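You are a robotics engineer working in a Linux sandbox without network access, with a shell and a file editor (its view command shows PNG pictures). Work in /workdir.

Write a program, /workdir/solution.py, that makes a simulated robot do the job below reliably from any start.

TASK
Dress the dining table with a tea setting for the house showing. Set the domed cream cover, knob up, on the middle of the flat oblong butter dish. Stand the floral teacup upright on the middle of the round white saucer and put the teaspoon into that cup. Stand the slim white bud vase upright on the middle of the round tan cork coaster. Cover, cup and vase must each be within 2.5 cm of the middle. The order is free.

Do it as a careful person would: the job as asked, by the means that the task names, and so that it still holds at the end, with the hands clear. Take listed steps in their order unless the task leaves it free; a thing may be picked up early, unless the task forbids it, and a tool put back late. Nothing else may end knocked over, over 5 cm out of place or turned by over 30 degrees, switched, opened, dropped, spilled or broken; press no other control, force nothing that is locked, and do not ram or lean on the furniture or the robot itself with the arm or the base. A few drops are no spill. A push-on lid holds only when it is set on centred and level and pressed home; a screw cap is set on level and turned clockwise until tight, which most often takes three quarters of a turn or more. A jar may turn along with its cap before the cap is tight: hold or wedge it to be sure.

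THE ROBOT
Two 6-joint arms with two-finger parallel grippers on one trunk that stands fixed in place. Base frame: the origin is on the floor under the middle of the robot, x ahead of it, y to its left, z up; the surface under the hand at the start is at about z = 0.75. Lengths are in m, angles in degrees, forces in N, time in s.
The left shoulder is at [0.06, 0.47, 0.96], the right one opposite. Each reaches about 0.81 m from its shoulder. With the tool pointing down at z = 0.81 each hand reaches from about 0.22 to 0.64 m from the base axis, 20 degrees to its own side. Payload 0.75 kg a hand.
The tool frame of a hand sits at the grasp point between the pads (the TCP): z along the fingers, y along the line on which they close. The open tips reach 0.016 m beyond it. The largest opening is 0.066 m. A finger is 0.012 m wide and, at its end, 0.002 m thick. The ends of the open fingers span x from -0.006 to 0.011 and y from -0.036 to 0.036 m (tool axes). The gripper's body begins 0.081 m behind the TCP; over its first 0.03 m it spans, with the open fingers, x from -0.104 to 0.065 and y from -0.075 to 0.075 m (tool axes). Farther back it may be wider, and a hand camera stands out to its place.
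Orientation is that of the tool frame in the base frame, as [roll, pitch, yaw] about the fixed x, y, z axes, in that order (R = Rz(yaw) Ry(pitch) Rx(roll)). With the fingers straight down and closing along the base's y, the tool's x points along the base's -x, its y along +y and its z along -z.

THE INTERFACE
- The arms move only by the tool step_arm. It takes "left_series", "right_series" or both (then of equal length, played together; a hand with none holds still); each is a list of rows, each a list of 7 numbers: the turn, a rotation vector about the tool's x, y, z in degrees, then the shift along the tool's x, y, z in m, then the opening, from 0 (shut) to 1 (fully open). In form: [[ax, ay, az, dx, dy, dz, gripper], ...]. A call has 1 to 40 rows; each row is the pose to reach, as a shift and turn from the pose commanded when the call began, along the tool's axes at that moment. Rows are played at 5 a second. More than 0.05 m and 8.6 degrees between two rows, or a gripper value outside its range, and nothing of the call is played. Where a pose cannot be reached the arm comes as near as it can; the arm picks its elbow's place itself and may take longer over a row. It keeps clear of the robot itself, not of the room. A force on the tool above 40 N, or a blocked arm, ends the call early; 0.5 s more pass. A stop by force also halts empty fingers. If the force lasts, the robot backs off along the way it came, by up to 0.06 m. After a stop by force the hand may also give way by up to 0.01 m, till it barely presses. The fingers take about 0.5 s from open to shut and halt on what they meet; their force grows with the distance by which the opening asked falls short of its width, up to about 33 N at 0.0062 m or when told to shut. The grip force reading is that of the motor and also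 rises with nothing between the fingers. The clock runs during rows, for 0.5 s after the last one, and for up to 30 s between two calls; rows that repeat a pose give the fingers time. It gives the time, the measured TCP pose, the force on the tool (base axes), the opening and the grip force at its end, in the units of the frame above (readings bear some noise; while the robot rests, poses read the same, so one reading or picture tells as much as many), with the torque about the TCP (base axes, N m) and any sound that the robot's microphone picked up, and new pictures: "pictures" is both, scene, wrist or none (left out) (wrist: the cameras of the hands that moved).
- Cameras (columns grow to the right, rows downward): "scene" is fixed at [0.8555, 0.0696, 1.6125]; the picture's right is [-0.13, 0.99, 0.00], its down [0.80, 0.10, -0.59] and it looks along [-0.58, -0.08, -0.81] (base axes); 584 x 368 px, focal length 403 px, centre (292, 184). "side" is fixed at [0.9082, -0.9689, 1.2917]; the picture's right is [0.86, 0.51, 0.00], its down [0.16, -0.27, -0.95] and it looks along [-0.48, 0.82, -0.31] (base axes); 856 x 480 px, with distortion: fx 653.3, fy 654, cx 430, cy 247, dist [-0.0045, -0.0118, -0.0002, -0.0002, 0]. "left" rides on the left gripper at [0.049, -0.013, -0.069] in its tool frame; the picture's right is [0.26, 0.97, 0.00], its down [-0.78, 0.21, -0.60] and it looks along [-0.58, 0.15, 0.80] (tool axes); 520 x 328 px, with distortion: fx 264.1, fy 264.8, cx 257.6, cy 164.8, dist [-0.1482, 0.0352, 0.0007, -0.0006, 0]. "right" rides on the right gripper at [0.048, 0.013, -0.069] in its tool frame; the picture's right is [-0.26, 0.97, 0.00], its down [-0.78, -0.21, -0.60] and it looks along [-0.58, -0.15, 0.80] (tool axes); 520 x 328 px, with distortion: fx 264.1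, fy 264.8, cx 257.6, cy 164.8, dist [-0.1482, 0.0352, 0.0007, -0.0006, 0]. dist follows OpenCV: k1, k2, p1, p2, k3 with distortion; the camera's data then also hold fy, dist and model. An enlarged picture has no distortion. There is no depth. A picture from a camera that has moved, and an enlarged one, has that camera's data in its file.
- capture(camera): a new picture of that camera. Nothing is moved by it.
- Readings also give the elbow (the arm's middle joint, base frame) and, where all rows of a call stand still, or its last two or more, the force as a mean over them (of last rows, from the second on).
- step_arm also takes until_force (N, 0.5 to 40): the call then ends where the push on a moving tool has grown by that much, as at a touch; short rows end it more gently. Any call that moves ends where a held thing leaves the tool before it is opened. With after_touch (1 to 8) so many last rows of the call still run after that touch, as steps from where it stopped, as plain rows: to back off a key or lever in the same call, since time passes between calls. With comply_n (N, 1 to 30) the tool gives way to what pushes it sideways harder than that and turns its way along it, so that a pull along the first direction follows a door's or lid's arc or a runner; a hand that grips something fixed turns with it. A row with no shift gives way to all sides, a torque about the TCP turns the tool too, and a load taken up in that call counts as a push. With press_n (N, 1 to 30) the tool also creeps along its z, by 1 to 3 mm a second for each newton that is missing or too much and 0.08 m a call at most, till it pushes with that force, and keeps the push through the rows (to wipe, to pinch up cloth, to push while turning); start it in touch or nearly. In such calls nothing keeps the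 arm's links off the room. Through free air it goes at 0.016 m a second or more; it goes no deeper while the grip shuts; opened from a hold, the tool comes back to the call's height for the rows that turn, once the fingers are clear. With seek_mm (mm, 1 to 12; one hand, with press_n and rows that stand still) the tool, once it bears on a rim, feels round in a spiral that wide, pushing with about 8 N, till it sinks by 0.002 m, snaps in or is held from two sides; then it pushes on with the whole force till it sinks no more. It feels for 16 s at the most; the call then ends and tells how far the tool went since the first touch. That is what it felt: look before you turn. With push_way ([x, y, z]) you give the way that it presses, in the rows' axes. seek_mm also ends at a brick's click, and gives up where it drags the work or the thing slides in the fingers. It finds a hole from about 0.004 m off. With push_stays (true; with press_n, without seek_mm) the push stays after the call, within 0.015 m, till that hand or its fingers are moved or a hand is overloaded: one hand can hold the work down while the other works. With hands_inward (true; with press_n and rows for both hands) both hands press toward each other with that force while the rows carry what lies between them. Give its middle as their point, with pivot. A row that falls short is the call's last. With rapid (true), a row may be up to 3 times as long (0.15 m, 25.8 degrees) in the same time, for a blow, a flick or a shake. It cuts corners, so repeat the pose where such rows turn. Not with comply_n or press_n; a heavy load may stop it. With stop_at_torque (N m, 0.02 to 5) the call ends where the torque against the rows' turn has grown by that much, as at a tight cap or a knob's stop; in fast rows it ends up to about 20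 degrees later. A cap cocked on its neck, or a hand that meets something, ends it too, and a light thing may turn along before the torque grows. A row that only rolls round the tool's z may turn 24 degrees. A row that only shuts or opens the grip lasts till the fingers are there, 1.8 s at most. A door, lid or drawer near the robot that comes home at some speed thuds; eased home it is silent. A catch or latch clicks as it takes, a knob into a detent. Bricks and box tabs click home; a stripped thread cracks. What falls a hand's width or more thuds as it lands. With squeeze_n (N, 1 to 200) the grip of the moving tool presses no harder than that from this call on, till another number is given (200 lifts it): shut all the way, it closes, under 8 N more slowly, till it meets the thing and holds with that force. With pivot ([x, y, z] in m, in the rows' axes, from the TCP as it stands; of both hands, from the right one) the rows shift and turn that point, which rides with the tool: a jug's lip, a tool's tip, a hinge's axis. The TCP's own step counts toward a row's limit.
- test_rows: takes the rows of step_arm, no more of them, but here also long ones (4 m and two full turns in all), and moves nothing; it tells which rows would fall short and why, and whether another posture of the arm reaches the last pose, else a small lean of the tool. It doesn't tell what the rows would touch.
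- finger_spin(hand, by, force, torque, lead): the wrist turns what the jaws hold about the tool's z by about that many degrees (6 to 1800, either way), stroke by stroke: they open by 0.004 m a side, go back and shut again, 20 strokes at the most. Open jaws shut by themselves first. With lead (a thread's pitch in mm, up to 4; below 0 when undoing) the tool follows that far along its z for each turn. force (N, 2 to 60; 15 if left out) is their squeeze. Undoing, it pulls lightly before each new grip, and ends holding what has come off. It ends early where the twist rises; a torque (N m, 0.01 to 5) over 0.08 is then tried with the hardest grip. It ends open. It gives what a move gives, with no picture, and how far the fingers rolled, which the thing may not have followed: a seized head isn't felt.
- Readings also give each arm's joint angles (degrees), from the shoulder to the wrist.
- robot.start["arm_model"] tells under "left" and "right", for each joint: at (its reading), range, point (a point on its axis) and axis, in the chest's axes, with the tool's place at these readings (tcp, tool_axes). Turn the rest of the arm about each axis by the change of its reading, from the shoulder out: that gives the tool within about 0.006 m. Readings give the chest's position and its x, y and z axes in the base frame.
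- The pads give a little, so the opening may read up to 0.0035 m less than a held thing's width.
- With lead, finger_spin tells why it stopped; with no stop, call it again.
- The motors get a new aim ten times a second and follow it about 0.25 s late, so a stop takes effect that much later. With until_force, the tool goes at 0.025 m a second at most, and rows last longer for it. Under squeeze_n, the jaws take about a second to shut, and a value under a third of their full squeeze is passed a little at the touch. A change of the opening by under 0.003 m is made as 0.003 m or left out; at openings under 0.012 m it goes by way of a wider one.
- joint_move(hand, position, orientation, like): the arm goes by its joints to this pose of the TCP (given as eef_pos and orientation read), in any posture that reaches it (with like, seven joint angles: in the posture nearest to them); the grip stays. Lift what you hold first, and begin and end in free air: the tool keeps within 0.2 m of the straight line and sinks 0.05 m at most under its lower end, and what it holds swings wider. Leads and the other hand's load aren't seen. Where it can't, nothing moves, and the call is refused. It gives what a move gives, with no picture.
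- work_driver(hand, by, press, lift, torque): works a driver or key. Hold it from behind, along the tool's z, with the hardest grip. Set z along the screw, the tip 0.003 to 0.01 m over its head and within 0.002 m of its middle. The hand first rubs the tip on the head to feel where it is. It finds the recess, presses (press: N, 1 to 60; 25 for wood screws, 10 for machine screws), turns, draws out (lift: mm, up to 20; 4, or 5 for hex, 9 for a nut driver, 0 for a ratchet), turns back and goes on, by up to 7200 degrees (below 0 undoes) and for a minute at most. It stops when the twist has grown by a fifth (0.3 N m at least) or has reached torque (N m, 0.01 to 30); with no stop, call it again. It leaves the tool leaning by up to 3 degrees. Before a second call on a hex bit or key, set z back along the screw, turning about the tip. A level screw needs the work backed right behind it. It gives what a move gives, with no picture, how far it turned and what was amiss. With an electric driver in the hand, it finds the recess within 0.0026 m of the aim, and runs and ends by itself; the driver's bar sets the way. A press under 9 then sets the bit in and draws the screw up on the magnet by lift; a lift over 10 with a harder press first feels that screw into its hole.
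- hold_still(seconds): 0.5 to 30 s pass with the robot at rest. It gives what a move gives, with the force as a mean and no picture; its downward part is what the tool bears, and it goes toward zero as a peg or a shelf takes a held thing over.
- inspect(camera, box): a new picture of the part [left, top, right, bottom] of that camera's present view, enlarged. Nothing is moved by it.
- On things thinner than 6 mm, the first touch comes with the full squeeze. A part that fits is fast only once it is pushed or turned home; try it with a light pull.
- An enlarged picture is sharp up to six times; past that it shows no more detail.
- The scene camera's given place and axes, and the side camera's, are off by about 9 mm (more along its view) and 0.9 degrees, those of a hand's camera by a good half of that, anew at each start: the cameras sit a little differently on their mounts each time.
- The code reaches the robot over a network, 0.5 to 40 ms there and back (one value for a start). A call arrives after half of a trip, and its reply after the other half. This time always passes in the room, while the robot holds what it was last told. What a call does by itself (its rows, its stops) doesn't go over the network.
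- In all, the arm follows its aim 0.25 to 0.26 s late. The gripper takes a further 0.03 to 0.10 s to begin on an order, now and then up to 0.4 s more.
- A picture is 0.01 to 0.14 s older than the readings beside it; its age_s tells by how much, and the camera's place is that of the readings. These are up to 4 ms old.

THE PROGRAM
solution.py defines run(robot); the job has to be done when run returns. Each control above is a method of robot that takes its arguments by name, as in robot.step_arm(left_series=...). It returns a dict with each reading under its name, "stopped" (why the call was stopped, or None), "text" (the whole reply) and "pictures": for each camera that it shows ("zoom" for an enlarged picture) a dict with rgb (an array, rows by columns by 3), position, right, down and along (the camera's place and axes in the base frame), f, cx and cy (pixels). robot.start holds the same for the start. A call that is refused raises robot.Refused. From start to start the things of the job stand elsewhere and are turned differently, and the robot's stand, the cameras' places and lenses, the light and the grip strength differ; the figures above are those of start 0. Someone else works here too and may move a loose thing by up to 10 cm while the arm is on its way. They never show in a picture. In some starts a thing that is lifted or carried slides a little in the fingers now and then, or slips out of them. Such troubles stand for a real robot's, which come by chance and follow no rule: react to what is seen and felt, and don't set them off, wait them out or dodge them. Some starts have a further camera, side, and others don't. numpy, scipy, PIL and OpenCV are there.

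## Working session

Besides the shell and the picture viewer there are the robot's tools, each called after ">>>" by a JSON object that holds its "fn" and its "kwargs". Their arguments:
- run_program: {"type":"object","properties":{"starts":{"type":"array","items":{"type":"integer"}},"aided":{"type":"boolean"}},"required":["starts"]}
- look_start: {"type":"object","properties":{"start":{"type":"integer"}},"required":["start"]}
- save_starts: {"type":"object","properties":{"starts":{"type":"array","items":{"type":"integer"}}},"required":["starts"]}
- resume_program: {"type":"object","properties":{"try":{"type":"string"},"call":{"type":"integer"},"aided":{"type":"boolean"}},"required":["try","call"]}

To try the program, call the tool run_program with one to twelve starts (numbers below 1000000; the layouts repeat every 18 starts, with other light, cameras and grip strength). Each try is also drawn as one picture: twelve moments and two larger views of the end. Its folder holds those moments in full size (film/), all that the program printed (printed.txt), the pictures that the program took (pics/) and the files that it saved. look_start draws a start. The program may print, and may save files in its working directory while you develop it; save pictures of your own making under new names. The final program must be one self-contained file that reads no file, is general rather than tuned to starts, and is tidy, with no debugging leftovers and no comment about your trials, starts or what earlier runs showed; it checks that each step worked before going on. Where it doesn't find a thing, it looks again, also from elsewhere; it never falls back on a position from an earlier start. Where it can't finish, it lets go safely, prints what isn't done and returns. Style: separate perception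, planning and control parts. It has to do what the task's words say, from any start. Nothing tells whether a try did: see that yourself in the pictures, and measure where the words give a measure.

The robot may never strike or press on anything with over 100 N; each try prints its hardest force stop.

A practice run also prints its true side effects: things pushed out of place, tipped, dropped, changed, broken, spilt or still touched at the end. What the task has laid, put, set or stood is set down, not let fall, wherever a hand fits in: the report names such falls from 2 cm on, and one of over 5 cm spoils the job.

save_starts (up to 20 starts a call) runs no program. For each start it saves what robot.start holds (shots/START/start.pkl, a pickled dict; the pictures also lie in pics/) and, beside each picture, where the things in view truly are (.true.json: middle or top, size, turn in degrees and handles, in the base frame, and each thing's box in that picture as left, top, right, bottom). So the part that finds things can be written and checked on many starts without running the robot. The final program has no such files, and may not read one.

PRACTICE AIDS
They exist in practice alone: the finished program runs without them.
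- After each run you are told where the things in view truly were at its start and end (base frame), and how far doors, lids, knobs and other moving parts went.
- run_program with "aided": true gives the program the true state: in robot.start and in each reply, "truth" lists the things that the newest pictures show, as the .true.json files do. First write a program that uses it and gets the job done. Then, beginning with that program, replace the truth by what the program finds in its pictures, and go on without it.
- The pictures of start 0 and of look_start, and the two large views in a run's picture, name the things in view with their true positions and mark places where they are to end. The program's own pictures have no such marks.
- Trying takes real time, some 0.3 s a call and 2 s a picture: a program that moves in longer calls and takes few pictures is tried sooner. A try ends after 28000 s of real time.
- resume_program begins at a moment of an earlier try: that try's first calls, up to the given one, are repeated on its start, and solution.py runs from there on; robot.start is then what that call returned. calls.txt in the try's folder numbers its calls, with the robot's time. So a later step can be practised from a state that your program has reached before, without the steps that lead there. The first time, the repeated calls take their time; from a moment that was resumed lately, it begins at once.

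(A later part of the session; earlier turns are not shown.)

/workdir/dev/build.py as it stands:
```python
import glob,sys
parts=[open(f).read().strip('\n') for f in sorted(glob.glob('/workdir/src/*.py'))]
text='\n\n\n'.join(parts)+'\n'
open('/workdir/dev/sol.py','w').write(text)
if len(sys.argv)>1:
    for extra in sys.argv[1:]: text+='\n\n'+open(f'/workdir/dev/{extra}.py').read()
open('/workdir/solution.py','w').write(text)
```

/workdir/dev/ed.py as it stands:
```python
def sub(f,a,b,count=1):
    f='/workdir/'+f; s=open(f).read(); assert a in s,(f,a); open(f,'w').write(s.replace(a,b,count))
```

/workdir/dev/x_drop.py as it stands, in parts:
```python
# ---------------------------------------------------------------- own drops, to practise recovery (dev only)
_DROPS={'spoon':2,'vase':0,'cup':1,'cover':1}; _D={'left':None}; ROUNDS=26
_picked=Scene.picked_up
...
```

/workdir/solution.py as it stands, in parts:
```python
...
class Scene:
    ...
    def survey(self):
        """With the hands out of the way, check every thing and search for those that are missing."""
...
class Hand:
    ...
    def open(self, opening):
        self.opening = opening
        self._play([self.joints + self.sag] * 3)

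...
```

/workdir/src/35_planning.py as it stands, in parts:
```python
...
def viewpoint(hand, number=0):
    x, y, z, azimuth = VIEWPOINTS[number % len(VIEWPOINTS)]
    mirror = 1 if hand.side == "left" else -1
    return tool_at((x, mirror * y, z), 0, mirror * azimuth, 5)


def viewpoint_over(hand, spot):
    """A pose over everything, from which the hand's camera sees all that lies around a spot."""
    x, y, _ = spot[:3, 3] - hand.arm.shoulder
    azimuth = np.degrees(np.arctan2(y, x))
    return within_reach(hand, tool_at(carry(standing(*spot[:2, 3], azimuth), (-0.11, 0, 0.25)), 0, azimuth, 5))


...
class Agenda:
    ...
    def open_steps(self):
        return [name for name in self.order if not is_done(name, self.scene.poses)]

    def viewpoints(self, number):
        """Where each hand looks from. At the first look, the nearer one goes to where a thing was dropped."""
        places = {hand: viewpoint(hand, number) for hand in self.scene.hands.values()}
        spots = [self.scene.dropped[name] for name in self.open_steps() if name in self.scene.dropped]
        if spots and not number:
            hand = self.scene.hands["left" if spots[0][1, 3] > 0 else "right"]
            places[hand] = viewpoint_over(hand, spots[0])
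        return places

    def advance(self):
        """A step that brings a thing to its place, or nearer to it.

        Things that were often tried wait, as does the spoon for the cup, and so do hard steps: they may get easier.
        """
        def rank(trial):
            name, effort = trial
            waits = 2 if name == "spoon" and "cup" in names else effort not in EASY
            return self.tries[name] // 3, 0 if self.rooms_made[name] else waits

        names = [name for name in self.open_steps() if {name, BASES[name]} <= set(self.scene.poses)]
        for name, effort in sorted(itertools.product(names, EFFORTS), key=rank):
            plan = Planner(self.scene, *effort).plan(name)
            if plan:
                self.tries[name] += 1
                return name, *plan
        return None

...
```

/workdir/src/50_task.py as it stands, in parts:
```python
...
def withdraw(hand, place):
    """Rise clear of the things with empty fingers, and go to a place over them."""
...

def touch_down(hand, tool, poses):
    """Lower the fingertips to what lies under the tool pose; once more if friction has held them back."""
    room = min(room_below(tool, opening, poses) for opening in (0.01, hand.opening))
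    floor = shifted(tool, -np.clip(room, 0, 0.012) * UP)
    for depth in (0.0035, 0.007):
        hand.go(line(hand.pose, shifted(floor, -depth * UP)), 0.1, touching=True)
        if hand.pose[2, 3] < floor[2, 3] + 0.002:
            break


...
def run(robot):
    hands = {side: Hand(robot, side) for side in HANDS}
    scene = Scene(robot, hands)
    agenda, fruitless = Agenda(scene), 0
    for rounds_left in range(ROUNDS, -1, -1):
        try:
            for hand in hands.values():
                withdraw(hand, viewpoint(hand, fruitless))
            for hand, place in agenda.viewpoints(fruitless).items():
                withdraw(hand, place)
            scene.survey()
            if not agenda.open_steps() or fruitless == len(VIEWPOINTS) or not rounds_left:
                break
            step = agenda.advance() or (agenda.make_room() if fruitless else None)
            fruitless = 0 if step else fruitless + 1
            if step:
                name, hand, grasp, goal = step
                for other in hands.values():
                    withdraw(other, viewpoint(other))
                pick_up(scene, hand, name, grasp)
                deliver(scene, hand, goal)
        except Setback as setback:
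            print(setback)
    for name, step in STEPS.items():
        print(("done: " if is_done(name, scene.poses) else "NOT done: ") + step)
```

```bash
cd /workdir && export OMP_NUM_THREADS=1 && python3 - <<'E'
import sys; sys.path.insert(0,'dev')
from ed import sub
T='src/50_task.py'; P='src/35_planning.py'
s=open(P).read(); a=s.index('    def viewpoints(self'); b=s.index('    def advance(self'); open(P,'w').write(s[:a]+s[b:])
sub(T,'''            for hand in hands.values():
                withdraw(hand, viewpoint(hand, fruitless))
            for hand, place in agenda.viewpoints(fruitless).items():
                withdraw(hand, place)
            scene.survey()
''','''            look_around(scene, agenda.open_steps(), fruitless)
''')
sub(T,'''def touch_down(''','''def look_around(scene, wanted, number):
    """Survey the table from one pair of viewpoints; the first is changed for one over a thing that was dropped."""
    for hand in scene.hands.values():
        withdraw(hand, viewpoint(hand, number))
    spots = [scene.dropped[name] for name in wanted if name in scene.dropped]
    if spots and number == 0:
        hand = scene.hands["left" if spots[0][1, 3] > 0 else "right"]
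        withdraw(hand, viewpoint_over(hand, spots[0]))
    scene.survey()


def touch_down(''')
sub('dev/x_drop.py',"_DROPS={'spoon':2,'vase':0,'cup':1,'cover':1}","_DROPS={'spoon':2,'vase':0,'cup':0,'cover':0}")
E
python3 dev/build.py x_debug x_drop x_bowl; sed -i 's/^_DROPS.update(spoon=1,cup=0,cover=0); _B={.left.:1}/_DROPS.update(spoon=1,cup=0,cover=0); _B={"left":0}/' solution.py; grep -n "_DROPS.update" solution.py; grep -n "273\.\|27[0-9]\.. s" runs/029_start5/calls.txt | head
```

```text
2116:_DROPS.update(spoon=1,cup=0,cover=0); _B={"left":0}
165:165 273.2 s step_arm
166:166 275.6 s step_arm
```

```bash
cd /workdir && sed -i "s/_DROPS={'spoon':2,'vase':0,'cup':0,'cover':0}/_DROPS={'spoon':2,'vase':0,'cup':1,'cover':0}/" dev/x_drop.py && python3 dev/build.py x_debug x_drop && grep -n "^_DROPS" solution.py
```

```text
2087:_DROPS={'spoon':2,'vase':0,'cup':1,'cover':0}; _D={'left':None}; ROUNDS=26
```

>>> {"fn": "run_program", "kwargs": {"starts": [5,3,16,11,17,8,23,21], "aided": true}}

```text
start 5: the program ran to its end; ended at 636 s after 360 calls; force stops 0; side effects: none; picture: runs/030_start5/film.png
truly, at the start (base frame, m): butter dish lid middle [0.537, 0.227, 0.787], turned 90.0 degrees; butter dish top [0.568, -0.087, 0.756], turned 98.0 degrees; floral teacup middle [0.378, 0.209, 0.783], turned 0.0 degrees; saucer top [0.327, 0.008, 0.755], turned 141.0 degrees; teaspoon middle [0.37, -0.152, 0.757], turned 0.0 degrees; bud vase middle [0.519, -0.273, 0.825], turned 120.0 degrees; coaster top [0.311, -0.293, 0.756], turned -179.0 degrees; gold-rimmed saucer middle [0.327, 0.008, 0.759], turned 141.0 degrees; coaster middle [0.311, -0.293, 0.753], turned -179.0 degrees; butter dish middle [0.568, -0.087, 0.758], turned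 98.0 degrees
truly, at the end (base frame, m): butter dish lid middle [0.57, -0.084, 0.794], turned 99.0 degrees; floral teacup middle [0.338, 0.013, 0.788], turned 20.0 degrees; saucer top [0.327, 0.008, 0.755], turned 141.0 degrees; teaspoon middle [0.303, 0.028, 0.81], turned -41.0 degrees; bud vase middle [0.312, -0.292, 0.831], turned 123.0 degrees; coaster top [0.311, -0.293, 0.756], turned -179.0 degrees; coaster middle [0.311, -0.293, 0.753], turned -179.0 degrees
own drop of the cup
the cup has slipped from the fingers
own drop of the spoon
the spoon has slipped from the fingers
the table has changed on the way to the spoon
the right arm did not finish a move: a row was out of its reach
own drop of the spoon
the spoon has slipped from the fingers
done: set the cover on the butter dish
done: stand the cup on the saucer
done: put the spoon into the cup
done: stand the vase on the coaster
end: cover 4 cup 2 spoon 38 vase 1
looks 64 cpu 189

start 3: the program ran to its end; ended at 488 s after 253 calls; force stops 0; side effects: none; picture: runs/030_start3/film.png
truly, at the start (base frame, m): butter dish lid middle [0.529, 0.281, 0.787], turned 90.0 degrees; butter dish top [0.54, 0.031, 0.756], turned 90.0 degrees; floral teacup middle [0.329, 0.23, 0.783], turned 0.0 degrees; saucer top [0.378, 0.059, 0.755], turned -3.0 degrees; teaspoon middle [0.37, -0.049, 0.757], turned 0.0 degrees; bud vase middle [0.472, -0.234, 0.825], turned -177.0 degrees; coaster top [0.27, -0.177, 0.756], turned 97.0 degrees; coaster middle [0.27, -0.177, 0.753], turned 97.0 degrees; gold-rimmed saucer middle [0.378, 0.059, 0.759], turned -3.0 degrees; butter dish middle [0.54, 0.031, 0.758], turned 90.0 degrees
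truly, at the end (base frame, m): butter dish lid middle [0.542, 0.031, 0.794], turned 90.0 degrees; floral teacup middle [0.389, 0.059, 0.788], turned -5.0 degrees; saucer top [0.378, 0.059, 0.755], turned -3.0 degrees; teaspoon middle [0.377, 0.09, 0.81], turned -92.0 degrees; bud vase middle [0.268, -0.178, 0.831], turned -174.0 degrees; coaster top [0.27, -0.177, 0.756], turned 96.0 degrees; coaster middle [0.27, -0.177, 0.753], turned 96.0 degrees
own drop of the cup
the cup has slipped from the fingers
own drop of the spoon
the spoon has slipped from the fingers
own drop of the spoon
the spoon has slipped from the fingers
the table has changed on the way to the spoon
done: set the cover on the butter dish
done: stand the cup on the saucer
done: put the spoon into the cup
done: stand the vase on the coaster
end: cover 2 cup 3 spoon 33 vase 2
looks 50 cpu 130

start 16: the program ran to its end; ended at 543 s after 289 calls; force stops 0; side effects: none; picture: runs/030_start16/film.png
truly, at the start (base frame, m): butter dish lid middle [0.525, 0.286, 0.787], turned 90.0 degrees; butter dish top [0.532, 0.003, 0.756], turned 95.0 degrees; floral teacup middle [0.314, 0.343, 0.783], turned 0.0 degrees; saucer top [0.339, 0.06, 0.755], turned 0.0 degrees; teaspoon middle [0.319, -0.05, 0.757], turned 0.0 degrees; bud vase middle [0.496, -0.257, 0.825], turned -82.0 degrees; coaster top [0.347, -0.217, 0.756], turned 33.0 degrees; gold-rimmed saucer middle [0.339, 0.06, 0.759], turned 0.0 degrees; coaster middle [0.347, -0.217, 0.753], turned 33.0 degrees; butter dish middle [0.532, 0.003, 0.758], turned 95.0 degrees
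truly, at the end (base frame, m): butter dish lid middle [0.544, 0.007, 0.794], turned 95.0 degrees; floral teacup middle [0.347, 0.061, 0.788], turned 7.0 degrees; saucer top [0.339, 0.06, 0.755], turned 0.0 degrees; teaspoon middle [0.328, 0.088, 0.81], turned -81.0 degrees; bud vase middle [0.345, -0.218, 0.831], turned -85.0 degrees; coaster top [0.347, -0.217, 0.756], turned 33.0 degrees; coaster middle [0.347, -0.217, 0.753], turned 33.0 degrees
the table has changed on the way to the cup
own drop of the cup
the cup has slipped from the fingers
own drop of the spoon
the spoon has slipped from the fingers
the fingers missed the spoon
own drop of the spoon
the spoon has slipped from the fingers
done: set the cover on the butter dish
done: stand the cup on the saucer
done: put the spoon into the cup
done: stand the vase on the coaster
end: cover 6 cup 6 spoon 33 vase 2
looks 54 cpu 143

start 11: the program ran to its end; ended at 1201 s after 511 calls; force stops 0; side effects: teaspoon on the floor; picture: runs/030_start11/film.png
truly, at the start (base frame, m): butter dish lid middle [0.562, 0.286, 0.787], turned 90.0 degrees; butter dish top [0.59, -0.02, 0.756], turned 90.0 degrees; floral teacup middle [0.332, 0.23, 0.783], turned 0.0 degrees; saucer top [0.338, 0.027, 0.755], turned 65.0 degrees; teaspoon middle [0.42, -0.1, 0.757], turned 0.0 degrees; bud vase middle [0.508, -0.289, 0.825], turned 77.0 degrees; coaster top [0.379, -0.3, 0.756], turned -12.0 degrees; gold-rimmed saucer middle [0.338, 0.027, 0.759], turned 65.0 degrees; coaster middle [0.379, -0.3, 0.753], turned -12.0 degrees; butter dish middle [0.59, -0.02, 0.758], turned 90.0 degrees
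truly, at the end (base frame, m): butter dish lid middle [0.592, -0.019, 0.794], turned 90.0 degrees; floral teacup middle [0.347, 0.034, 0.788], turned 59.0 degrees; saucer top [0.34, 0.027, 0.755], turned 68.0 degrees; bud vase middle [0.379, -0.3, 0.831], turned 79.0 degrees; coaster top [0.379, -0.3, 0.756], turned -12.0 degrees; coaster middle [0.379, -0.3, 0.753], turned -12.0 degrees
own drop of the cup
the cup has slipped from the fingers
own drop of the spoon
the spoon has slipped from the fingers
own drop of the spoon
the spoon has slipped from the fingers
the table has changed on the way to the spoon
done: set the cover on the butter dish
done: stand the cup on the saucer
NOT done: put the spoon into the cup
done: stand the vase on the coaster
end: cover 2 cup 5 spoon 124 vase 0
looks 65 cpu 827

start 17: the program ran to its end; ended at 579 s after 306 calls; force stops 0; side effects: none; picture: runs/030_start17/film.png
truly, at the start (base frame, m): butter dish lid middle [0.65, 0.246, 0.787], turned 90.0 degrees; butter dish top [0.59, -0.032, 0.756], turned 90.0 degrees; floral teacup middle [0.414, 0.224, 0.783], turned 0.0 degrees; saucer top [0.34, -0.072, 0.755], turned 8.0 degrees; teaspoon middle [0.46, -0.19, 0.757], turned -85.0 degrees; bud vase middle [0.687, -0.213, 0.825], turned -49.0 degrees; coaster top [0.331, -0.247, 0.756], turned 78.0 degrees; gold-rimmed saucer middle [0.34, -0.072, 0.759], turned 8.0 degrees; coaster middle [0.331, -0.247, 0.753], turned 78.0 degrees; butter dish middle [0.59, -0.032, 0.758], turned 90.0 degrees
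truly, at the end (base frame, m): butter dish lid middle [0.591, -0.033, 0.794], turned 90.0 degrees; floral teacup middle [0.351, -0.074, 0.788], turned -4.0 degrees; saucer top [0.34, -0.072, 0.755], turned 8.0 degrees; teaspoon middle [0.321, -0.046, 0.812], turned -63.0 degrees; bud vase middle [0.331, -0.247, 0.831], turned -81.0 degrees; coaster top [0.331, -0.247, 0.756], turned 78.0 degrees; coaster middle [0.331, -0.247, 0.753], turned 78.0 degrees
own drop of the cup
the cup has slipped from the fingers
own drop of the spoon
the spoon has slipped from the fingers
own drop of the spoon
the spoon has slipped from the fingers
the table has changed on the way to the spoon
the fingers missed the spoon
done: set the cover on the butter dish
done: stand the cup on the saucer
done: put the spoon into the cup
done: stand the vase on the coaster
end: cover 1 cup 3 spoon 41 vase 0
looks 56 cpu 179

start 8: the program ran to its end; ended at 1051 s after 546 calls; force stops 0; side effects: saucer was pushed out of place; picture: runs/030_start8/film.png
truly, at the start (base frame, m): butter dish lid middle [0.511, 0.257, 0.787], turned 90.0 degrees; butter dish top [0.582, -0.093, 0.756], turned 87.0 degrees; floral teacup middle [0.301, 0.218, 0.783], turned 0.0 degrees; saucer top [0.366, -0.019, 0.755], turned 4.0 degrees; teaspoon middle [0.388, -0.15, 0.757], turned -172.0 degrees; bud vase middle [0.592, -0.29, 0.825], turned 162.0 degrees; coaster top [0.413, -0.302, 0.756], turned 163.0 degrees; gold-rimmed saucer middle [0.366, -0.019, 0.759], turned 4.0 degrees; coaster middle [0.413, -0.302, 0.753], turned 163.0 degrees; butter dish middle [0.582, -0.093, 0.758], turned 87.0 degrees
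truly, at the end (base frame, m): butter dish lid middle [0.584, -0.089, 0.794], turned 86.0 degrees; floral teacup middle [0.408, 0.064, 0.788], turned 37.0 degrees; saucer top [0.399, 0.058, 0.755], turned -155.0 degrees; teaspoon middle [0.407, 0.083, 0.811], turned -103.0 degrees; bud vase middle [0.412, -0.303, 0.831], turned 161.0 degrees; coaster top [0.413, -0.302, 0.756], turned 163.0 degrees; coaster middle [0.413, -0.302, 0.753], turned 163.0 degrees
the table has changed on the way to the cover
own drop of the cup
the cup has slipped from the fingers
own drop of the spoon
the spoon has slipped from the fingers
the fingers missed the spoon
the spoon is not in the fingers as it was
own drop of the spoon
the spoon has slipped from the fingers
the fingers missed the spoon
the fingers missed the spoon
done: set the cover on the butter dish
done: stand the cup on the saucer
done: put the spoon into the cup
done: stand the vase on the coaster
end: cover 3 cup 4 spoon 19 vase 1
looks 96 cpu 353

start 23: the program ran to its end; ended at 519 s after 287 calls; force stops 0; side effects: none; picture: runs/030_start23/film.png
truly, at the start (base frame, m): butter dish lid middle [0.537, 0.227, 0.787], turned 90.0 degrees; butter dish top [0.568, -0.087, 0.756], turned 98.0 degrees; floral teacup middle [0.378, 0.209, 0.783], turned 0.0 degrees; saucer top [0.327, 0.008, 0.755], turned 141.0 degrees; teaspoon middle [0.37, -0.152, 0.757], turned 0.0 degrees; bud vase middle [0.519, -0.273, 0.825], turned 120.0 degrees; coaster top [0.311, -0.293, 0.756], turned -179.0 degrees; coaster middle [0.311, -0.293, 0.753], turned -179.0 degrees; gold-rimmed saucer middle [0.327, 0.008, 0.759], turned 141.0 degrees; butter dish middle [0.568, -0.087, 0.758], turned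 98.0 degrees
truly, at the end (base frame, m): butter dish lid middle [0.571, -0.087, 0.794], turned -83.0 degrees; floral teacup middle [0.337, 0.007, 0.788], turned -9.0 degrees; saucer top [0.327, 0.008, 0.755], turned 141.0 degrees; teaspoon middle [0.308, 0.035, 0.811], turned -58.0 degrees; bud vase middle [0.31, -0.294, 0.831], turned 121.0 degrees; coaster top [0.311, -0.293, 0.756], turned -179.0 degrees; coaster middle [0.311, -0.293, 0.753], turned -179.0 degrees
the table has changed on the way to the cup
own drop of the cup
the cup has slipped from the fingers
own drop of the spoon
the spoon has slipped from the fingers
own drop of the spoon
the spoon has slipped from the fingers
done: set the cover on the butter dish
done: stand the cup on the saucer
done: put the spoon into the cup
done: stand the vase on the coaster
end: cover 3 cup 4 spoon 40 vase 1
looks 59 cpu 148

start 21: the program ran to its end; ended at 640 s after 343 calls; force stops 1, the hardest at 40 N; side effects: none; picture: runs/030_start21/film.png
truly, at the start (base frame, m): butter dish lid middle [0.529, 0.281, 0.787], turned 90.0 degrees; butter dish top [0.54, 0.031, 0.756], turned 90.0 degrees; floral teacup middle [0.329, 0.23, 0.783], turned 0.0 degrees; saucer top [0.378, 0.059, 0.755], turned -3.0 degrees; teaspoon middle [0.37, -0.049, 0.757], turned 0.0 degrees; bud vase middle [0.472, -0.234, 0.825], turned -177.0 degrees; coaster top [0.27, -0.177, 0.756], turned 97.0 degrees; coaster middle [0.27, -0.177, 0.753], turned 97.0 degrees; gold-rimmed saucer middle [0.378, 0.059, 0.759], turned -3.0 degrees; butter dish middle [0.54, 0.031, 0.758], turned 90.0 degrees
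truly, at the end (base frame, m): butter dish lid middle [0.543, 0.031, 0.794], turned 89.0 degrees; floral teacup middle [0.386, 0.055, 0.788], turned -14.0 degrees; saucer top [0.378, 0.059, 0.755], turned -3.0 degrees; teaspoon middle [0.348, 0.073, 0.81], turned -30.0 degrees; bud vase middle [0.268, -0.178, 0.831], turned 179.0 degrees; coaster top [0.27, -0.177, 0.756], turned 96.0 degrees; coaster middle [0.27, -0.177, 0.753], turned 96.0 degrees
the table has changed on the way to the cover
own drop of the cup
the cup has slipped from the fingers
own drop of the spoon
the spoon has slipped from the fingers
own drop of the spoon
the spoon has slipped from the fingers
the left arm did not finish a move: stopped in row 7 (left hand): the force on the tool passed its limit at 40 N (the readings are from after the stop); the commanded pose is now the measured one
done: set the cover on the butter dish
done: stand the cup on the saucer
done: put the spoon into the cup
done: stand the vase on the coaster
end: cover 3 cup 6 spoon 42 vase 2
looks 63 cpu 195
```

```bash
cd /workdir; grep -A900 "DROPPED spoon" runs/030_start8/log.txt | grep "DROPPED\|shut\|SETBACK in [pb]\|SETBACK in check\|deliver\|MOVED\|plan spoon [lr]\|aside.*goal" | cut -c1-150 | head -64
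```

```text
[171 295s] DROPPED spoon from 0.095 [387.8 -29.7 881.1]
[171 295s] SETBACK in bring own drop of the spoon
[171 295s] deliver ok cpu 1.3
[199 352s] shut width 28.2 z 880.8 tips 113.3 sag [-0.   0.7  0.1 -0.5 -0.1  0.1] cpu 0.0
[200 355s] MOVED vase [0.592, -0.29, 0.825] -> [0.59, -0.292, 0.858] yaw 163.0 163.0 tilt 1
[214 370s] deliver ok cpu 3.0
[221 382s] plan spoon right goal [ 475. -225.  765.] tilt 30 q [ 47.  41.  89. -40.  46. -71.] cpu 3.2
[242 431s] MOVED cup [0.375, -0.018, 0.788] -> [0.374, -0.022, 0.792] yaw 1.0 0.0 tilt 5
[243 433s] MOVED cup [0.374, -0.022, 0.792] -> [0.377, -0.035, 0.795] yaw 0.0 0.0 tilt 15
[243 433s] MOVED spoon [0.38, -0.063, 0.769] -> [0.386, -0.063, 0.776] yaw -148.0 -151.0 tilt 160
[243 433s] MOVED saucer [0.366, -0.02, 0.762] -> [0.365, -0.016, 0.769] yaw 3.0 11.0 tilt 15
[243 433s] shut width 0.0 z 778.6 tips 13.3 sag [ 0.2  0.2  0.1  0.9 -0.1 -0.8] cpu 0.0
[243 433s] SETBACK in pick_up the fingers missed the spoon
[244 434s] MOVED cup [0.377, -0.035, 0.795] -> [0.378, -0.035, 0.79] yaw 0.0 0.0 tilt 4
[244 434s] MOVED spoon [0.386, -0.063, 0.776] -> [0.387, -0.059, 0.769] yaw -151.0 -152.0 tilt 172
[244 434s] MOVED saucer [0.365, -0.016, 0.769] -> [0.369, -0.013, 0.761] yaw 11.0 7.0 tilt 4
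[271 490s] MOVED spoon [0.388, -0.058, 0.768] -> [0.393, -0.062, 0.769] yaw -153.0 -162.0 tilt 166
[271 490s] shut width 3.1 z 814.6 tips 48.5 sag [-0.   0.4  0.2 -0.1 -0.3  0.1] cpu 0.0
[272 492s] MOVED cup [0.383, -0.032, 0.789] -> [0.381, -0.03, 0.82] yaw 5.0 5.0 tilt 3
[273 494s] MOVED cup [0.381, -0.03, 0.82] -> [0.384, -0.033, 0.832] yaw 5.0 6.0 tilt 3
[289 508s] deliver ok cpu 3.0
[302 543s] aside cup right goal [ 525. -250.  750.] tilt 10 q [32. 34. 58. -8. 68.  6.] cpu 1.5
[302 543s] plan spoon right goal [ 543. -232.  817.] tilt 47 q [ 11.  37.  68.  58.  55. -75.] cpu 0.2
[315 585s] shut width 3.7 z 814.4 tips 48.3 sag [-0.1  0.3 -0.   0.7 -0.  -0.3] cpu 0.0
[316 587s] MOVED cup [0.38, -0.011, 0.79] -> [0.379, -0.014, 0.818] yaw 6.0 6.0 tilt 2
[317 589s] MOVED cup [0.379, -0.014, 0.818] -> [0.38, -0.012, 0.824] yaw 6.0 6.0 tilt 2
[332 608s] deliver ok cpu 3.9
[339 622s] plan spoon right goal [ 545. -231.  817.] tilt 47 q [ 10.  37.  68.  59.  55. -76.] cpu 0.2
[355 658s] MOVED saucer [0.37, -0.012, 0.759] -> [0.371, -0.013, 0.766] yaw 7.0 8.0 tilt 11
[356 660s] MOVED saucer [0.371, -0.013, 0.766] -> [0.369, -0.012, 0.759] yaw 8.0 7.0 tilt 0
[361 667s] MOVED spoon [0.393, -0.061, 0.769] -> [0.399, -0.061, 0.784] yaw -162.0 -169.0 tilt 96
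[361 667s] MOVED saucer [0.369, -0.012, 0.759] -> [0.399, 0.058, 0.759] yaw 7.0 -155.0 tilt 0
[361 667s] shut width 1.5 z 778.7 tips 12.8 sag [ 0.   0.9  0.1  0.3  0.1 -0.1] cpu 0.0
[362 669s] MOVED spoon [0.399, -0.061, 0.784] -> [0.398, -0.061, 0.805] yaw -169.0 -169.0 tilt 96
[364 669s] SETBACK in check_hold the spoon is not in the fingers as it was
[365 673s] shut width 1.5 z 801.5 tips 35.7 sag [ 0.   1.2 -0.1  0.3  0.2 -0.1] cpu 0.0
[368 679s] DROPPED spoon from 0.069 [ 439.4 -194.2  857.1]
[368 679s] SETBACK in bring own drop of the spoon
[368 679s] deliver ok cpu 3.1
[376 689s] plan spoon right goal [ 551. -243.  817.] tilt 43 q [ 32.  45.  78. -49.  34.  62.] cpu 0.1
[403 750s] shut width 0.0 z 780.1 tips 14.7 sag [ 0.   1.1  0.2  0.1 -0.1  0. ] cpu 0.0
[403 750s] SETBACK in pick_up the fingers missed the spoon
[414 763s] plan spoon right goal [ 553. -250.  817.] tilt 47 q [ 36.  35.  66. -51.  59.  75.] cpu 0.1
[432 809s] MOVED spoon [0.473, -0.201, 0.755] -> [0.483, -0.213, 0.756] yaw -133.0 -115.0 tilt 176
[432 809s] shut width 0.0 z 768.3 tips 3.7 sag [ 0.1  0.  -0.   0.   0.   0.1] cpu 0.0
[432 809s] SETBACK in pick_up the fingers missed the spoon
[433 810s] MOVED spoon [0.483, -0.213, 0.756] -> [0.487, -0.216, 0.757] yaw -115.0 -116.0 tilt 161
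[479 919s] shut width 2.2 z 809.9 tips 43.9 sag [ 0.1  1.   0.1 -0.1 -0.1  0.1] cpu 0.0
[480 922s] MOVED cup [0.539, -0.263, 0.786] -> [0.539, -0.262, 0.813] yaw -58.0 -58.0 tilt 2
[493 939s] deliver ok cpu 3.6
[501 953s] plan spoon right goal [412.  72. 822.] tilt 41 q [ 59.  30.  52. -25.  34.  42.] cpu 0.1
[522 996s] shut width 5.9 z 767.6 tips 1.3 sag [-0.   0.7  0.3 -0.1 -0.1  0. ] cpu 0.0
[523 998s] MOVED spoon [0.487, -0.216, 0.757] -> [0.485, -0.223, 0.768] yaw -116.0 -110.0 tilt 86
[524 1000s] MOVED spoon [0.485, -0.223, 0.768] -> [0.483, -0.223, 0.786] yaw -110.0 -110.0 tilt 86
[540 1024s] deliver ok cpu 13.2
```

```bash
cd /workdir && for s in 16 17; do echo == $s; grep -B14 -A1 "SETBACK in pick_up the fingers missed" runs/030_start$s/log.txt | grep -v "reach\|find" | cut -c1-150| tail -8; done; echo == 11; grep -A3 "DROPPED spoon" runs/030_start11/log.txt | cut -c1-150;  grep "safest_path" runs/030_start11/log.txt | tail -3
```

```text
== 16
[158 297s]     err [-0.3  1.   0. ] spo[0.  0.4 1.2]t18
[165 306s] LOOK 33 dis:95/- sau:95/- vas:78/- coa:78/- cov:78/- cup:85/- spo:69/80
[165 306s]     left corr [-0.2  0.2  0.  -0.1 -0.   0.1] w 31.9
[165 306s]     err [-0.6  0.5 -0. ] spo[-2.2  0.   1.2]t18
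[171 316s] MOVED spoon [0.306, -0.045, 0.756] -> [0.306, -0.048, 0.759] yaw 8.0 16.0 tilt 95
[171 316s] shut width 1.1 z 770.5 tips 4.4 sag [-0.3  0.9  0.2 -0.6 -0.4  0.2] cpu 0.0
[171 316s] SETBACK in pick_up the fingers missed the spoon
[172 317s] MOVED spoon [0.306, -0.048, 0.759] -> [0.302, -0.038, 0.756] yaw 16.0 18.0 tilt 12
== 17
[249 474s]     right corr [-0.4  1.6  0.9 -0.3  0.2 -0.1] w 17.9
[249 474s]     err [-2.  -3.2  0. ] spo[ 2.8 -8.   0.2]t18
[253 479s] LOOK 47 dis:88/- sau:96/- coa:75/98 cov:92/- cup:73/88 spo:-/95 vas:91/-
[253 479s]     right corr [ 1.   0.3  0.6 -0.5  0.3 -0.1] w 17.9
[253 479s]     err [-2.3 -3.1  0. ] spo[0.  0.1 0.2]t18
[257 487s] shut width 0.0 z 768.1 tips 2.6 sag [ 0.   0.3  0.2 -0.   0.   0.1] cpu 0.0
[257 487s] SETBACK in pick_up the fingers missed the spoon
[258 488s] open width 29.1 z 768.8 cpu 0.0
== 11
[125 219s] DROPPED spoon from 0.021 [341.7 -95.4 780.6]
[125 219s] SETBACK in bring own drop of the spoon
[125 219s] deliver ok cpu 2.1
[133 232s] find spoon spots 4 -> [371. -99. 750.] 0.75 cpu 12.1
--
[151 279s] DROPPED spoon from 0.095 [292.1   5.8 876.8]
[151 279s] SETBACK in bring own drop of the spoon
[151 279s] deliver ok cpu 2.0
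[152 282s] MOVED spoon [0.444, -0.067, 0.042] -> [0.422, -0.065, 0.007] yaw -22.0 -37.0 tilt 0
[191 374s] safest_path heights 4 4 4 4 4 4 4 4 4 4 cpu 0.3
[267 563s] safest_path heights 3 3 4 4 4 3 3 3 3 3 3 3 3 cpu 0.6
[383 818s] safest_path heights 3 3 3 3 3 3 3 3 4 4 4 4 3 3 cpu 0.6
```

```bash
cd /workdir && awk -F'[][ ]' '($2>=221 && $2<=243) || ($2>=339 && $2<=362)' runs/030_start8/log.txt | grep -v "find\|none\|corr" | cut -c1-170; sed -n '238,243p;352,361p' runs/030_start8/calls.txt | tr '\n' ';'
```

```text
[221 382s] LOOK 46 dis:96/96/95 sau:92/94/78 coa:87/83/95 cov:78/90/87 cup:88/84/85 spo:71/-/64 vas:94/92/-
[221 382s]     err [-6.1  2.7 -0. ] spo[ 0.  -0.8 -2.3]t171
[221 382s] plan spoon right goal [ 475. -225.  765.] tilt 30 q [ 47.  41.  89. -40.  46. -71.] cpu 3.2
[227 405s] LOOK 47 dis:97/- sau:93/89 coa:89/91 cov:75/- cup:90/96 spo:68/61 vas:94/98
[227 405s]     err [-6.7  2.3 -0. ] spo[ 0.9 -0.1 -2.9]t171
[228 412s] reach miss [ 1.2 -0.9 -0.9  0.3  0.3 -0.4] cpu 0.0
[233 412s] LOOK 48 dis:97/- sau:93/86 coa:90/- cov:77/- cup:88/97 spo:70/70 vas:93/-
[233 412s]     err [-6.8  2.3 -0. ] spo[-0.1 -0.6 -3.3]t171
[236 422s] reach miss [-0.5  0.3  0.6 -0.   0.1  0.1] cpu 0.0
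[239 422s] LOOK 49 dis:97/- sau:91/76 coa:90/- cov:79/- cup:88/77 spo:66/77 vas:94/-
[239 422s]     err [-6.8  2.3 -0. ] spo[-0.1 -0.7 -4. ]t171
[241 429s] reach miss [-0.5 -0.7  0.  -0.1  0.1 -0.1] cpu 0.0
[242 431s] MOVED cup [0.375, -0.018, 0.788] -> [0.374, -0.022, 0.792] yaw 1.0 0.0 tilt 5
[243 433s] MOVED cup [0.374, -0.022, 0.792] -> [0.377, -0.035, 0.795] yaw 0.0 0.0 tilt 15
[243 433s] MOVED spoon [0.38, -0.063, 0.769] -> [0.386, -0.063, 0.776] yaw -148.0 -151.0 tilt 160
[243 433s] MOVED saucer [0.366, -0.02, 0.762] -> [0.365, -0.016, 0.769] yaw 3.0 11.0 tilt 15
[243 433s] shut width 0.0 z 778.6 tips 13.3 sag [ 0.2  0.2  0.1  0.9 -0.1 -0.8] cpu 0.0
[243 433s] SETBACK in pick_up the fingers missed the spoon
[339 622s] LOOK 67 dis:97/98/97 sau:90/90/85 coa:84/82/95 cov:75/87/82 spo:76/71/69 vas:96/92/- cup:92/84/90
[339 622s]     err [-4.3  3.  -0. ] spo[ 0.  -0.6 -3.2]t166
[339 622s] plan spoon right goal [ 545. -231.  817.] tilt 47 q [ 10.  37.  68.  59.  55. -76.] cpu 0.2
[343 641s] LOOK 68 dis:97/97 sau:91/92 coa:88/94 cov:79/97 spo:77/80 vas:95/- cup:92/87
[343 641s]     err [-4.9  2.7 -0. ] spo[ 0.  -0.8 -3. ]t166
[345 647s] reach miss [ 0.8 -0.1  1.1  0.2 -0.3  0.1] cpu 0.0
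[347 647s] LOOK 69 dis:98/99 sau:99/92 coa:88/- cov:81/93 spo:-/89 vas:95/- cup:92/-
[347 647s]     err [-4.5  2.6 -0. ] spo[ 0.  -0.4 -3.1]t166
[352 656s] reach miss [-0.7 -0.2 -0.9 -0.3 -0.1  0.2] cpu 0.0
[354 656s] LOOK 70 dis:98/99 sau:99/91 coa:87/- cov:83/- spo:-/92 vas:96/- cup:92/-
[354 656s]     err [-4.5  2.6 -0. ] spo[ 0.  -0.1 -3. ]t166
[355 658s] MOVED saucer [0.37, -0.012, 0.759] -> [0.371, -0.013, 0.766] yaw 7.0 8.0 tilt 11
[356 660s] MOVED saucer [0.371, -0.013, 0.766] -> [0.369, -0.012, 0.759] yaw 8.0 7.0 tilt 0
[359 664s] reach miss [ 0.6  0.   1.6 -0.1  0.1 -0.1] cpu 0.0
[361 667s] MOVED spoon [0.393, -0.061, 0.769] -> [0.399, -0.061, 0.784] yaw -162.0 -169.0 tilt 96
[361 667s] MOVED saucer [0.369, -0.012, 0.759] -> [0.399, 0.058, 0.759] yaw 7.0 -155.0 tilt 0
[361 667s] shut width 1.5 z 778.7 tips 12.8 sag [ 0.   0.9  0.1  0.3  0.1 -0.1] cpu 0.0
[361 667s] pick_up ok cpu 2.5
[362 669s] MOVED spoon [0.399, -0.061, 0.784] -> [0.398, -0.061, 0.805] yaw -169.0 -169.0 tilt 96
[362 669s] reach miss [ 0.8  0.8  4.5  0.2 -0.2  0. ] cpu 0.0
238 422.6 s capture;239 426.1 s inspect;240 427.9 s step_arm;241 429.2 s step_arm;242 431.1 s step_arm;243 433.1 s step_arm;352 655.8 s step_arm;353 655.9 s capture;354 655.9 s capture;355 658.2 s step_arm;356 659.7 s step_arm;357 661.1 s step_arm;358 662.4 s step_arm;359 663.7 s step_arm;360 665.5 s step_arm;361 667.4 s step_arm;
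```

```bash
cd /workdir && wc -l src/*.py && cat src/40_control.py
```

```text
  110 src/00_head.py
  191 src/10_shapes.py
  416 src/20_perception.py
  401 src/25_scene.py
   56 src/30_kinematics.py
  445 src/35_planning.py
  161 src/40_control.py
  184 src/50_task.py
 1964 total
# ======================================================================================
# Control
# ======================================================================================

FRICTION = np.radians([0.12, 0.85, 0.35, 0.15, 0.3, 0.15])   # the lead that keeps each joint moving
ROW_SHIFT, ROW_TURN = 0.028, np.radians(6.0)                 # the most that a row moves at full pace
SQUEEZE = 30
HELD_WIDTHS = {"cover": (0.008, 0.030), "vase": (0.018, 0.061), "cup": (0.0012, 0.009),
               "spoon": (0.0012, 0.013), "bowl": (0.018, 0.032)}


class Setback(Exception):
    """A step did not go as planned."""


class Hand:
    """One arm with its gripper and camera.

    Its true pose is that of the joint readings plus errors: six joint offsets and a twist for the rest.
    A Kalman filter learns them from the pictures.
    """

    def __init__(self, robot, side):
        self.robot, self.side, self.arm = robot, side, Arm(robot.start, side)
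        self.errors = np.zeros(12)
        self.covariance = np.diag(np.r_[np.radians([2, 2, 3, 3, 3, 4]), spread((0.008, 0.008, 0.004), 0.5)] ** 2)
        self.sag, self.friction = np.zeros(6), FRICTION.copy()
        self.opening, self.held, self.grip, self.part = FULL_OPENING, None, None, None
        self.tried = []        # the poses at which it has set out to grasp
        self._read(robot.start)
        self.command = self.arm.tool(self.joints)
        picture = robot.start["pictures"].get(side) or robot.capture(camera=side)["pictures"][side]
        self.mount = true_mount(picture, inverse(self.command) @ camera_pose(picture), self.width)

    def _read(self, reply):
        reading = frame(reply[self.side + "_eef_pos"], turn("xyz", reply[self.side + "_orientation"]))
        self.joints, self.width = self.arm.joints(reading), reply[self.side + "_gripper_width"]

    # ---- where it truly is

    def pose_at(self, joints):
        return nudged(self.arm.tool(joints + self.errors[:6]), self.errors[6:])

    @property
    def pose(self):
        return self.pose_at(self.joints)

    def joints_for(self, poses):
        """The joint readings at which the tool truly is at these poses, and whether it can get there."""
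        tools = np.array(poses)
        tools[..., :3, 3] -= self.errors[6:9]
        tools[..., :3, :3] = cv2.Rodrigues(-self.errors[9:])[0] @ tools[..., :3, :3]
        joints = self.arm.joints(tools) - self.errors[:6]
        within = (joints > JOINT_LOW).all(-1) & (joints < JOINT_HIGH).all(-1)
        return joints, within & (self.arm.spare_reach(tools) > 0.001)

    def bodies(self):
        upper, fore, _ = self.arm.links(self.joints + self.errors[:6])
        return gripper(self.pose, self.width) + [(ARM_LINK, upper), (ARM_LINK, fore)]

    def _sensitivity(self):
        columns = [difference(self.pose_at(self.joints + step), self.pose) / 1e-4 for step in 1e-4 * np.eye(6)]
        return np.c_[np.transpose(columns), np.eye(6)]

    def belief(self):
        sensitivity = self._sensitivity()
        return Belief(self.pose, sensitivity @ self.covariance @ sensitivity.T)

    def learn(self, belief):
        """Take over what a fit has made of this hand's belief."""
        gain = self.covariance @ self._sensitivity().T @ belief.weight
        self.errors += gain @ difference(belief.pose, belief.prior)
        self.errors[6:] += difference(belief.pose, self.pose)
        self.covariance -= gain @ (np.linalg.inv(belief.weight) - belief.covariance) @ gain.T
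        self.forget(0.1)

    def forget(self, amount):
        """The errors change with posture and load; an amount of 1 stands for a long move."""
        self.covariance[6:, 6:] += amount * np.diag(spread(0.003, 0.8) ** 2)

    # ---- moves

    def _play(self, aims, **options):
        """Command the joint values, one row each."""
        for first in range(0, len(aims), 40):
            tools = [self.arm.tool(aim) for aim in aims[first:first + 40]]
            steps = [inverse(self.command) @ tool for tool in tools]
            rows = [[*Rotation.from_matrix(step[:3, :3]).as_rotvec(degrees=True), *step[:3, 3],
                     self.opening / FULL_OPENING] for step in steps]
            try:
                reply = self.robot.step_arm(**{self.side + "_series": np.array(rows).tolist()}, **options)
            except self.robot.Refused as refusal:
                raise self._halted(refusal) from refusal
            self._read(reply)
            self.command = tools[-1]
            if reply["stopped"] or "out of reach" in reply["text"]:
                raise self._halted(reply["stopped"] or "a row was out of its reach")

    def _halted(self, reason):
        """The arm now holds itself about where it is; in doubt, aim a little high."""
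        self.command, self.sag = self.arm.tool(self.joints), FRICTION * (0, 1, 0, 0, 0, 0)
        return Setback(f"the {self.side} arm did not finish a move: {reason}")

    def _follow(self, path, pace, touching=False):
        """Ease along a path of joint readings, leading each joint by its friction, and learn how it lags."""
        path = np.vstack([self.joints, path])
        tools = [self.arm.tool(joints) for joints in path]
        steps = np.array([difference(after, before) for before, after in zip(tools, tools[1:])])
        effort = np.cumsum(np.r_[0, np.maximum(length(steps[:, :3]) / ROW_SHIFT, length(steps[:, 3:]) / ROW_TURN)])
        time = np.linspace(0, 1, int(1.3 * effort[-1] / pace) + 3)
        eased = effort[-1] * (time - 0.3 * np.sin(2 * np.pi * time) / (2 * np.pi))
        course = np.transpose([np.interp(eased, effort, values) for values in path.T])
        aims, way = [], np.zeros(6)
        for before, after in zip(course, course[1:]):
            way = np.clip(way + np.clip((after - before) / np.radians(0.15), -1, 1), -1, 1)
            aims.append(after + self.sag + self.friction * way)
        aims += [aims[-1], course[-1] + self.sag]
        self._play(np.maximum(aims, JOINT_LOW - np.radians([5, 0, 5, 5, 5, 5])))
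        self.forget(effort[-1] / 15)
        if not touching:
            lag = np.clip(course[-1] - self.joints, -0.03, 0.03)
            self.sag = np.clip(self.sag + 0.65 * lag, -0.1, 0.1)
            self.friction = np.clip(self.friction + 0.2 * lag * way, 0.5 * FRICTION, 2 * FRICTION)

    def swing(self, pose):
        """Go to the pose by the joints' shortest way."""
        joints = np.clip(self.joints_for(pose)[0], JOINT_LOW, JOINT_HIGH)
        self._follow(np.linspace(self.joints, joints, 20)[1:], 1.0)

    def go(self, poses, pace, touching=False):
        """Go through the poses, as near to each as the joints allow."""
        joints = np.unwrap(np.vstack([self.joints, self.joints_for(poses)[0]]), axis=0)[1:]
        self._follow(np.clip(joints, JOINT_LOW, JOINT_HIGH), pace, touching)

    def reach(self, pose, pace=0.5, tolerance=0.0012):
        """Go straight to the pose, and correct till the hand is there or proves to rest on something."""
        sag, far, heights = self.sag, tolerance + 0.004, []
        for _ in range(5):
            miss = difference(pose, self.pose)
            if length(miss[:3]) < tolerance and length(miss[3:]) < 10 * tolerance:
                return
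            heights.append(-miss[2])
            if len(heights) > 2 and heights[-2] > far and heights[-1] > max(far, 0.8 * heights[-2]):
                break
            self.go(line(self.pose, pose), pace)
        if length(difference(pose, self.pose)[:3]) > far:
            self.sag = sag
            raise Setback(f"the {self.side} hand does not get where it is sent")

    def open(self, opening):
        self.opening = opening
        self._play([self.joints + self.sag] * 3)

    def shut(self):
        self.opening = 0.0
        self._play([self.joints + self.sag] * 7, squeeze_n=SQUEEZE)

    def has_hold(self):
        """Whether the shut fingers are as far apart as the part that they took keeps them."""
        least, most = HELD_WIDTHS[self.part]
        return least < self.width < most
```

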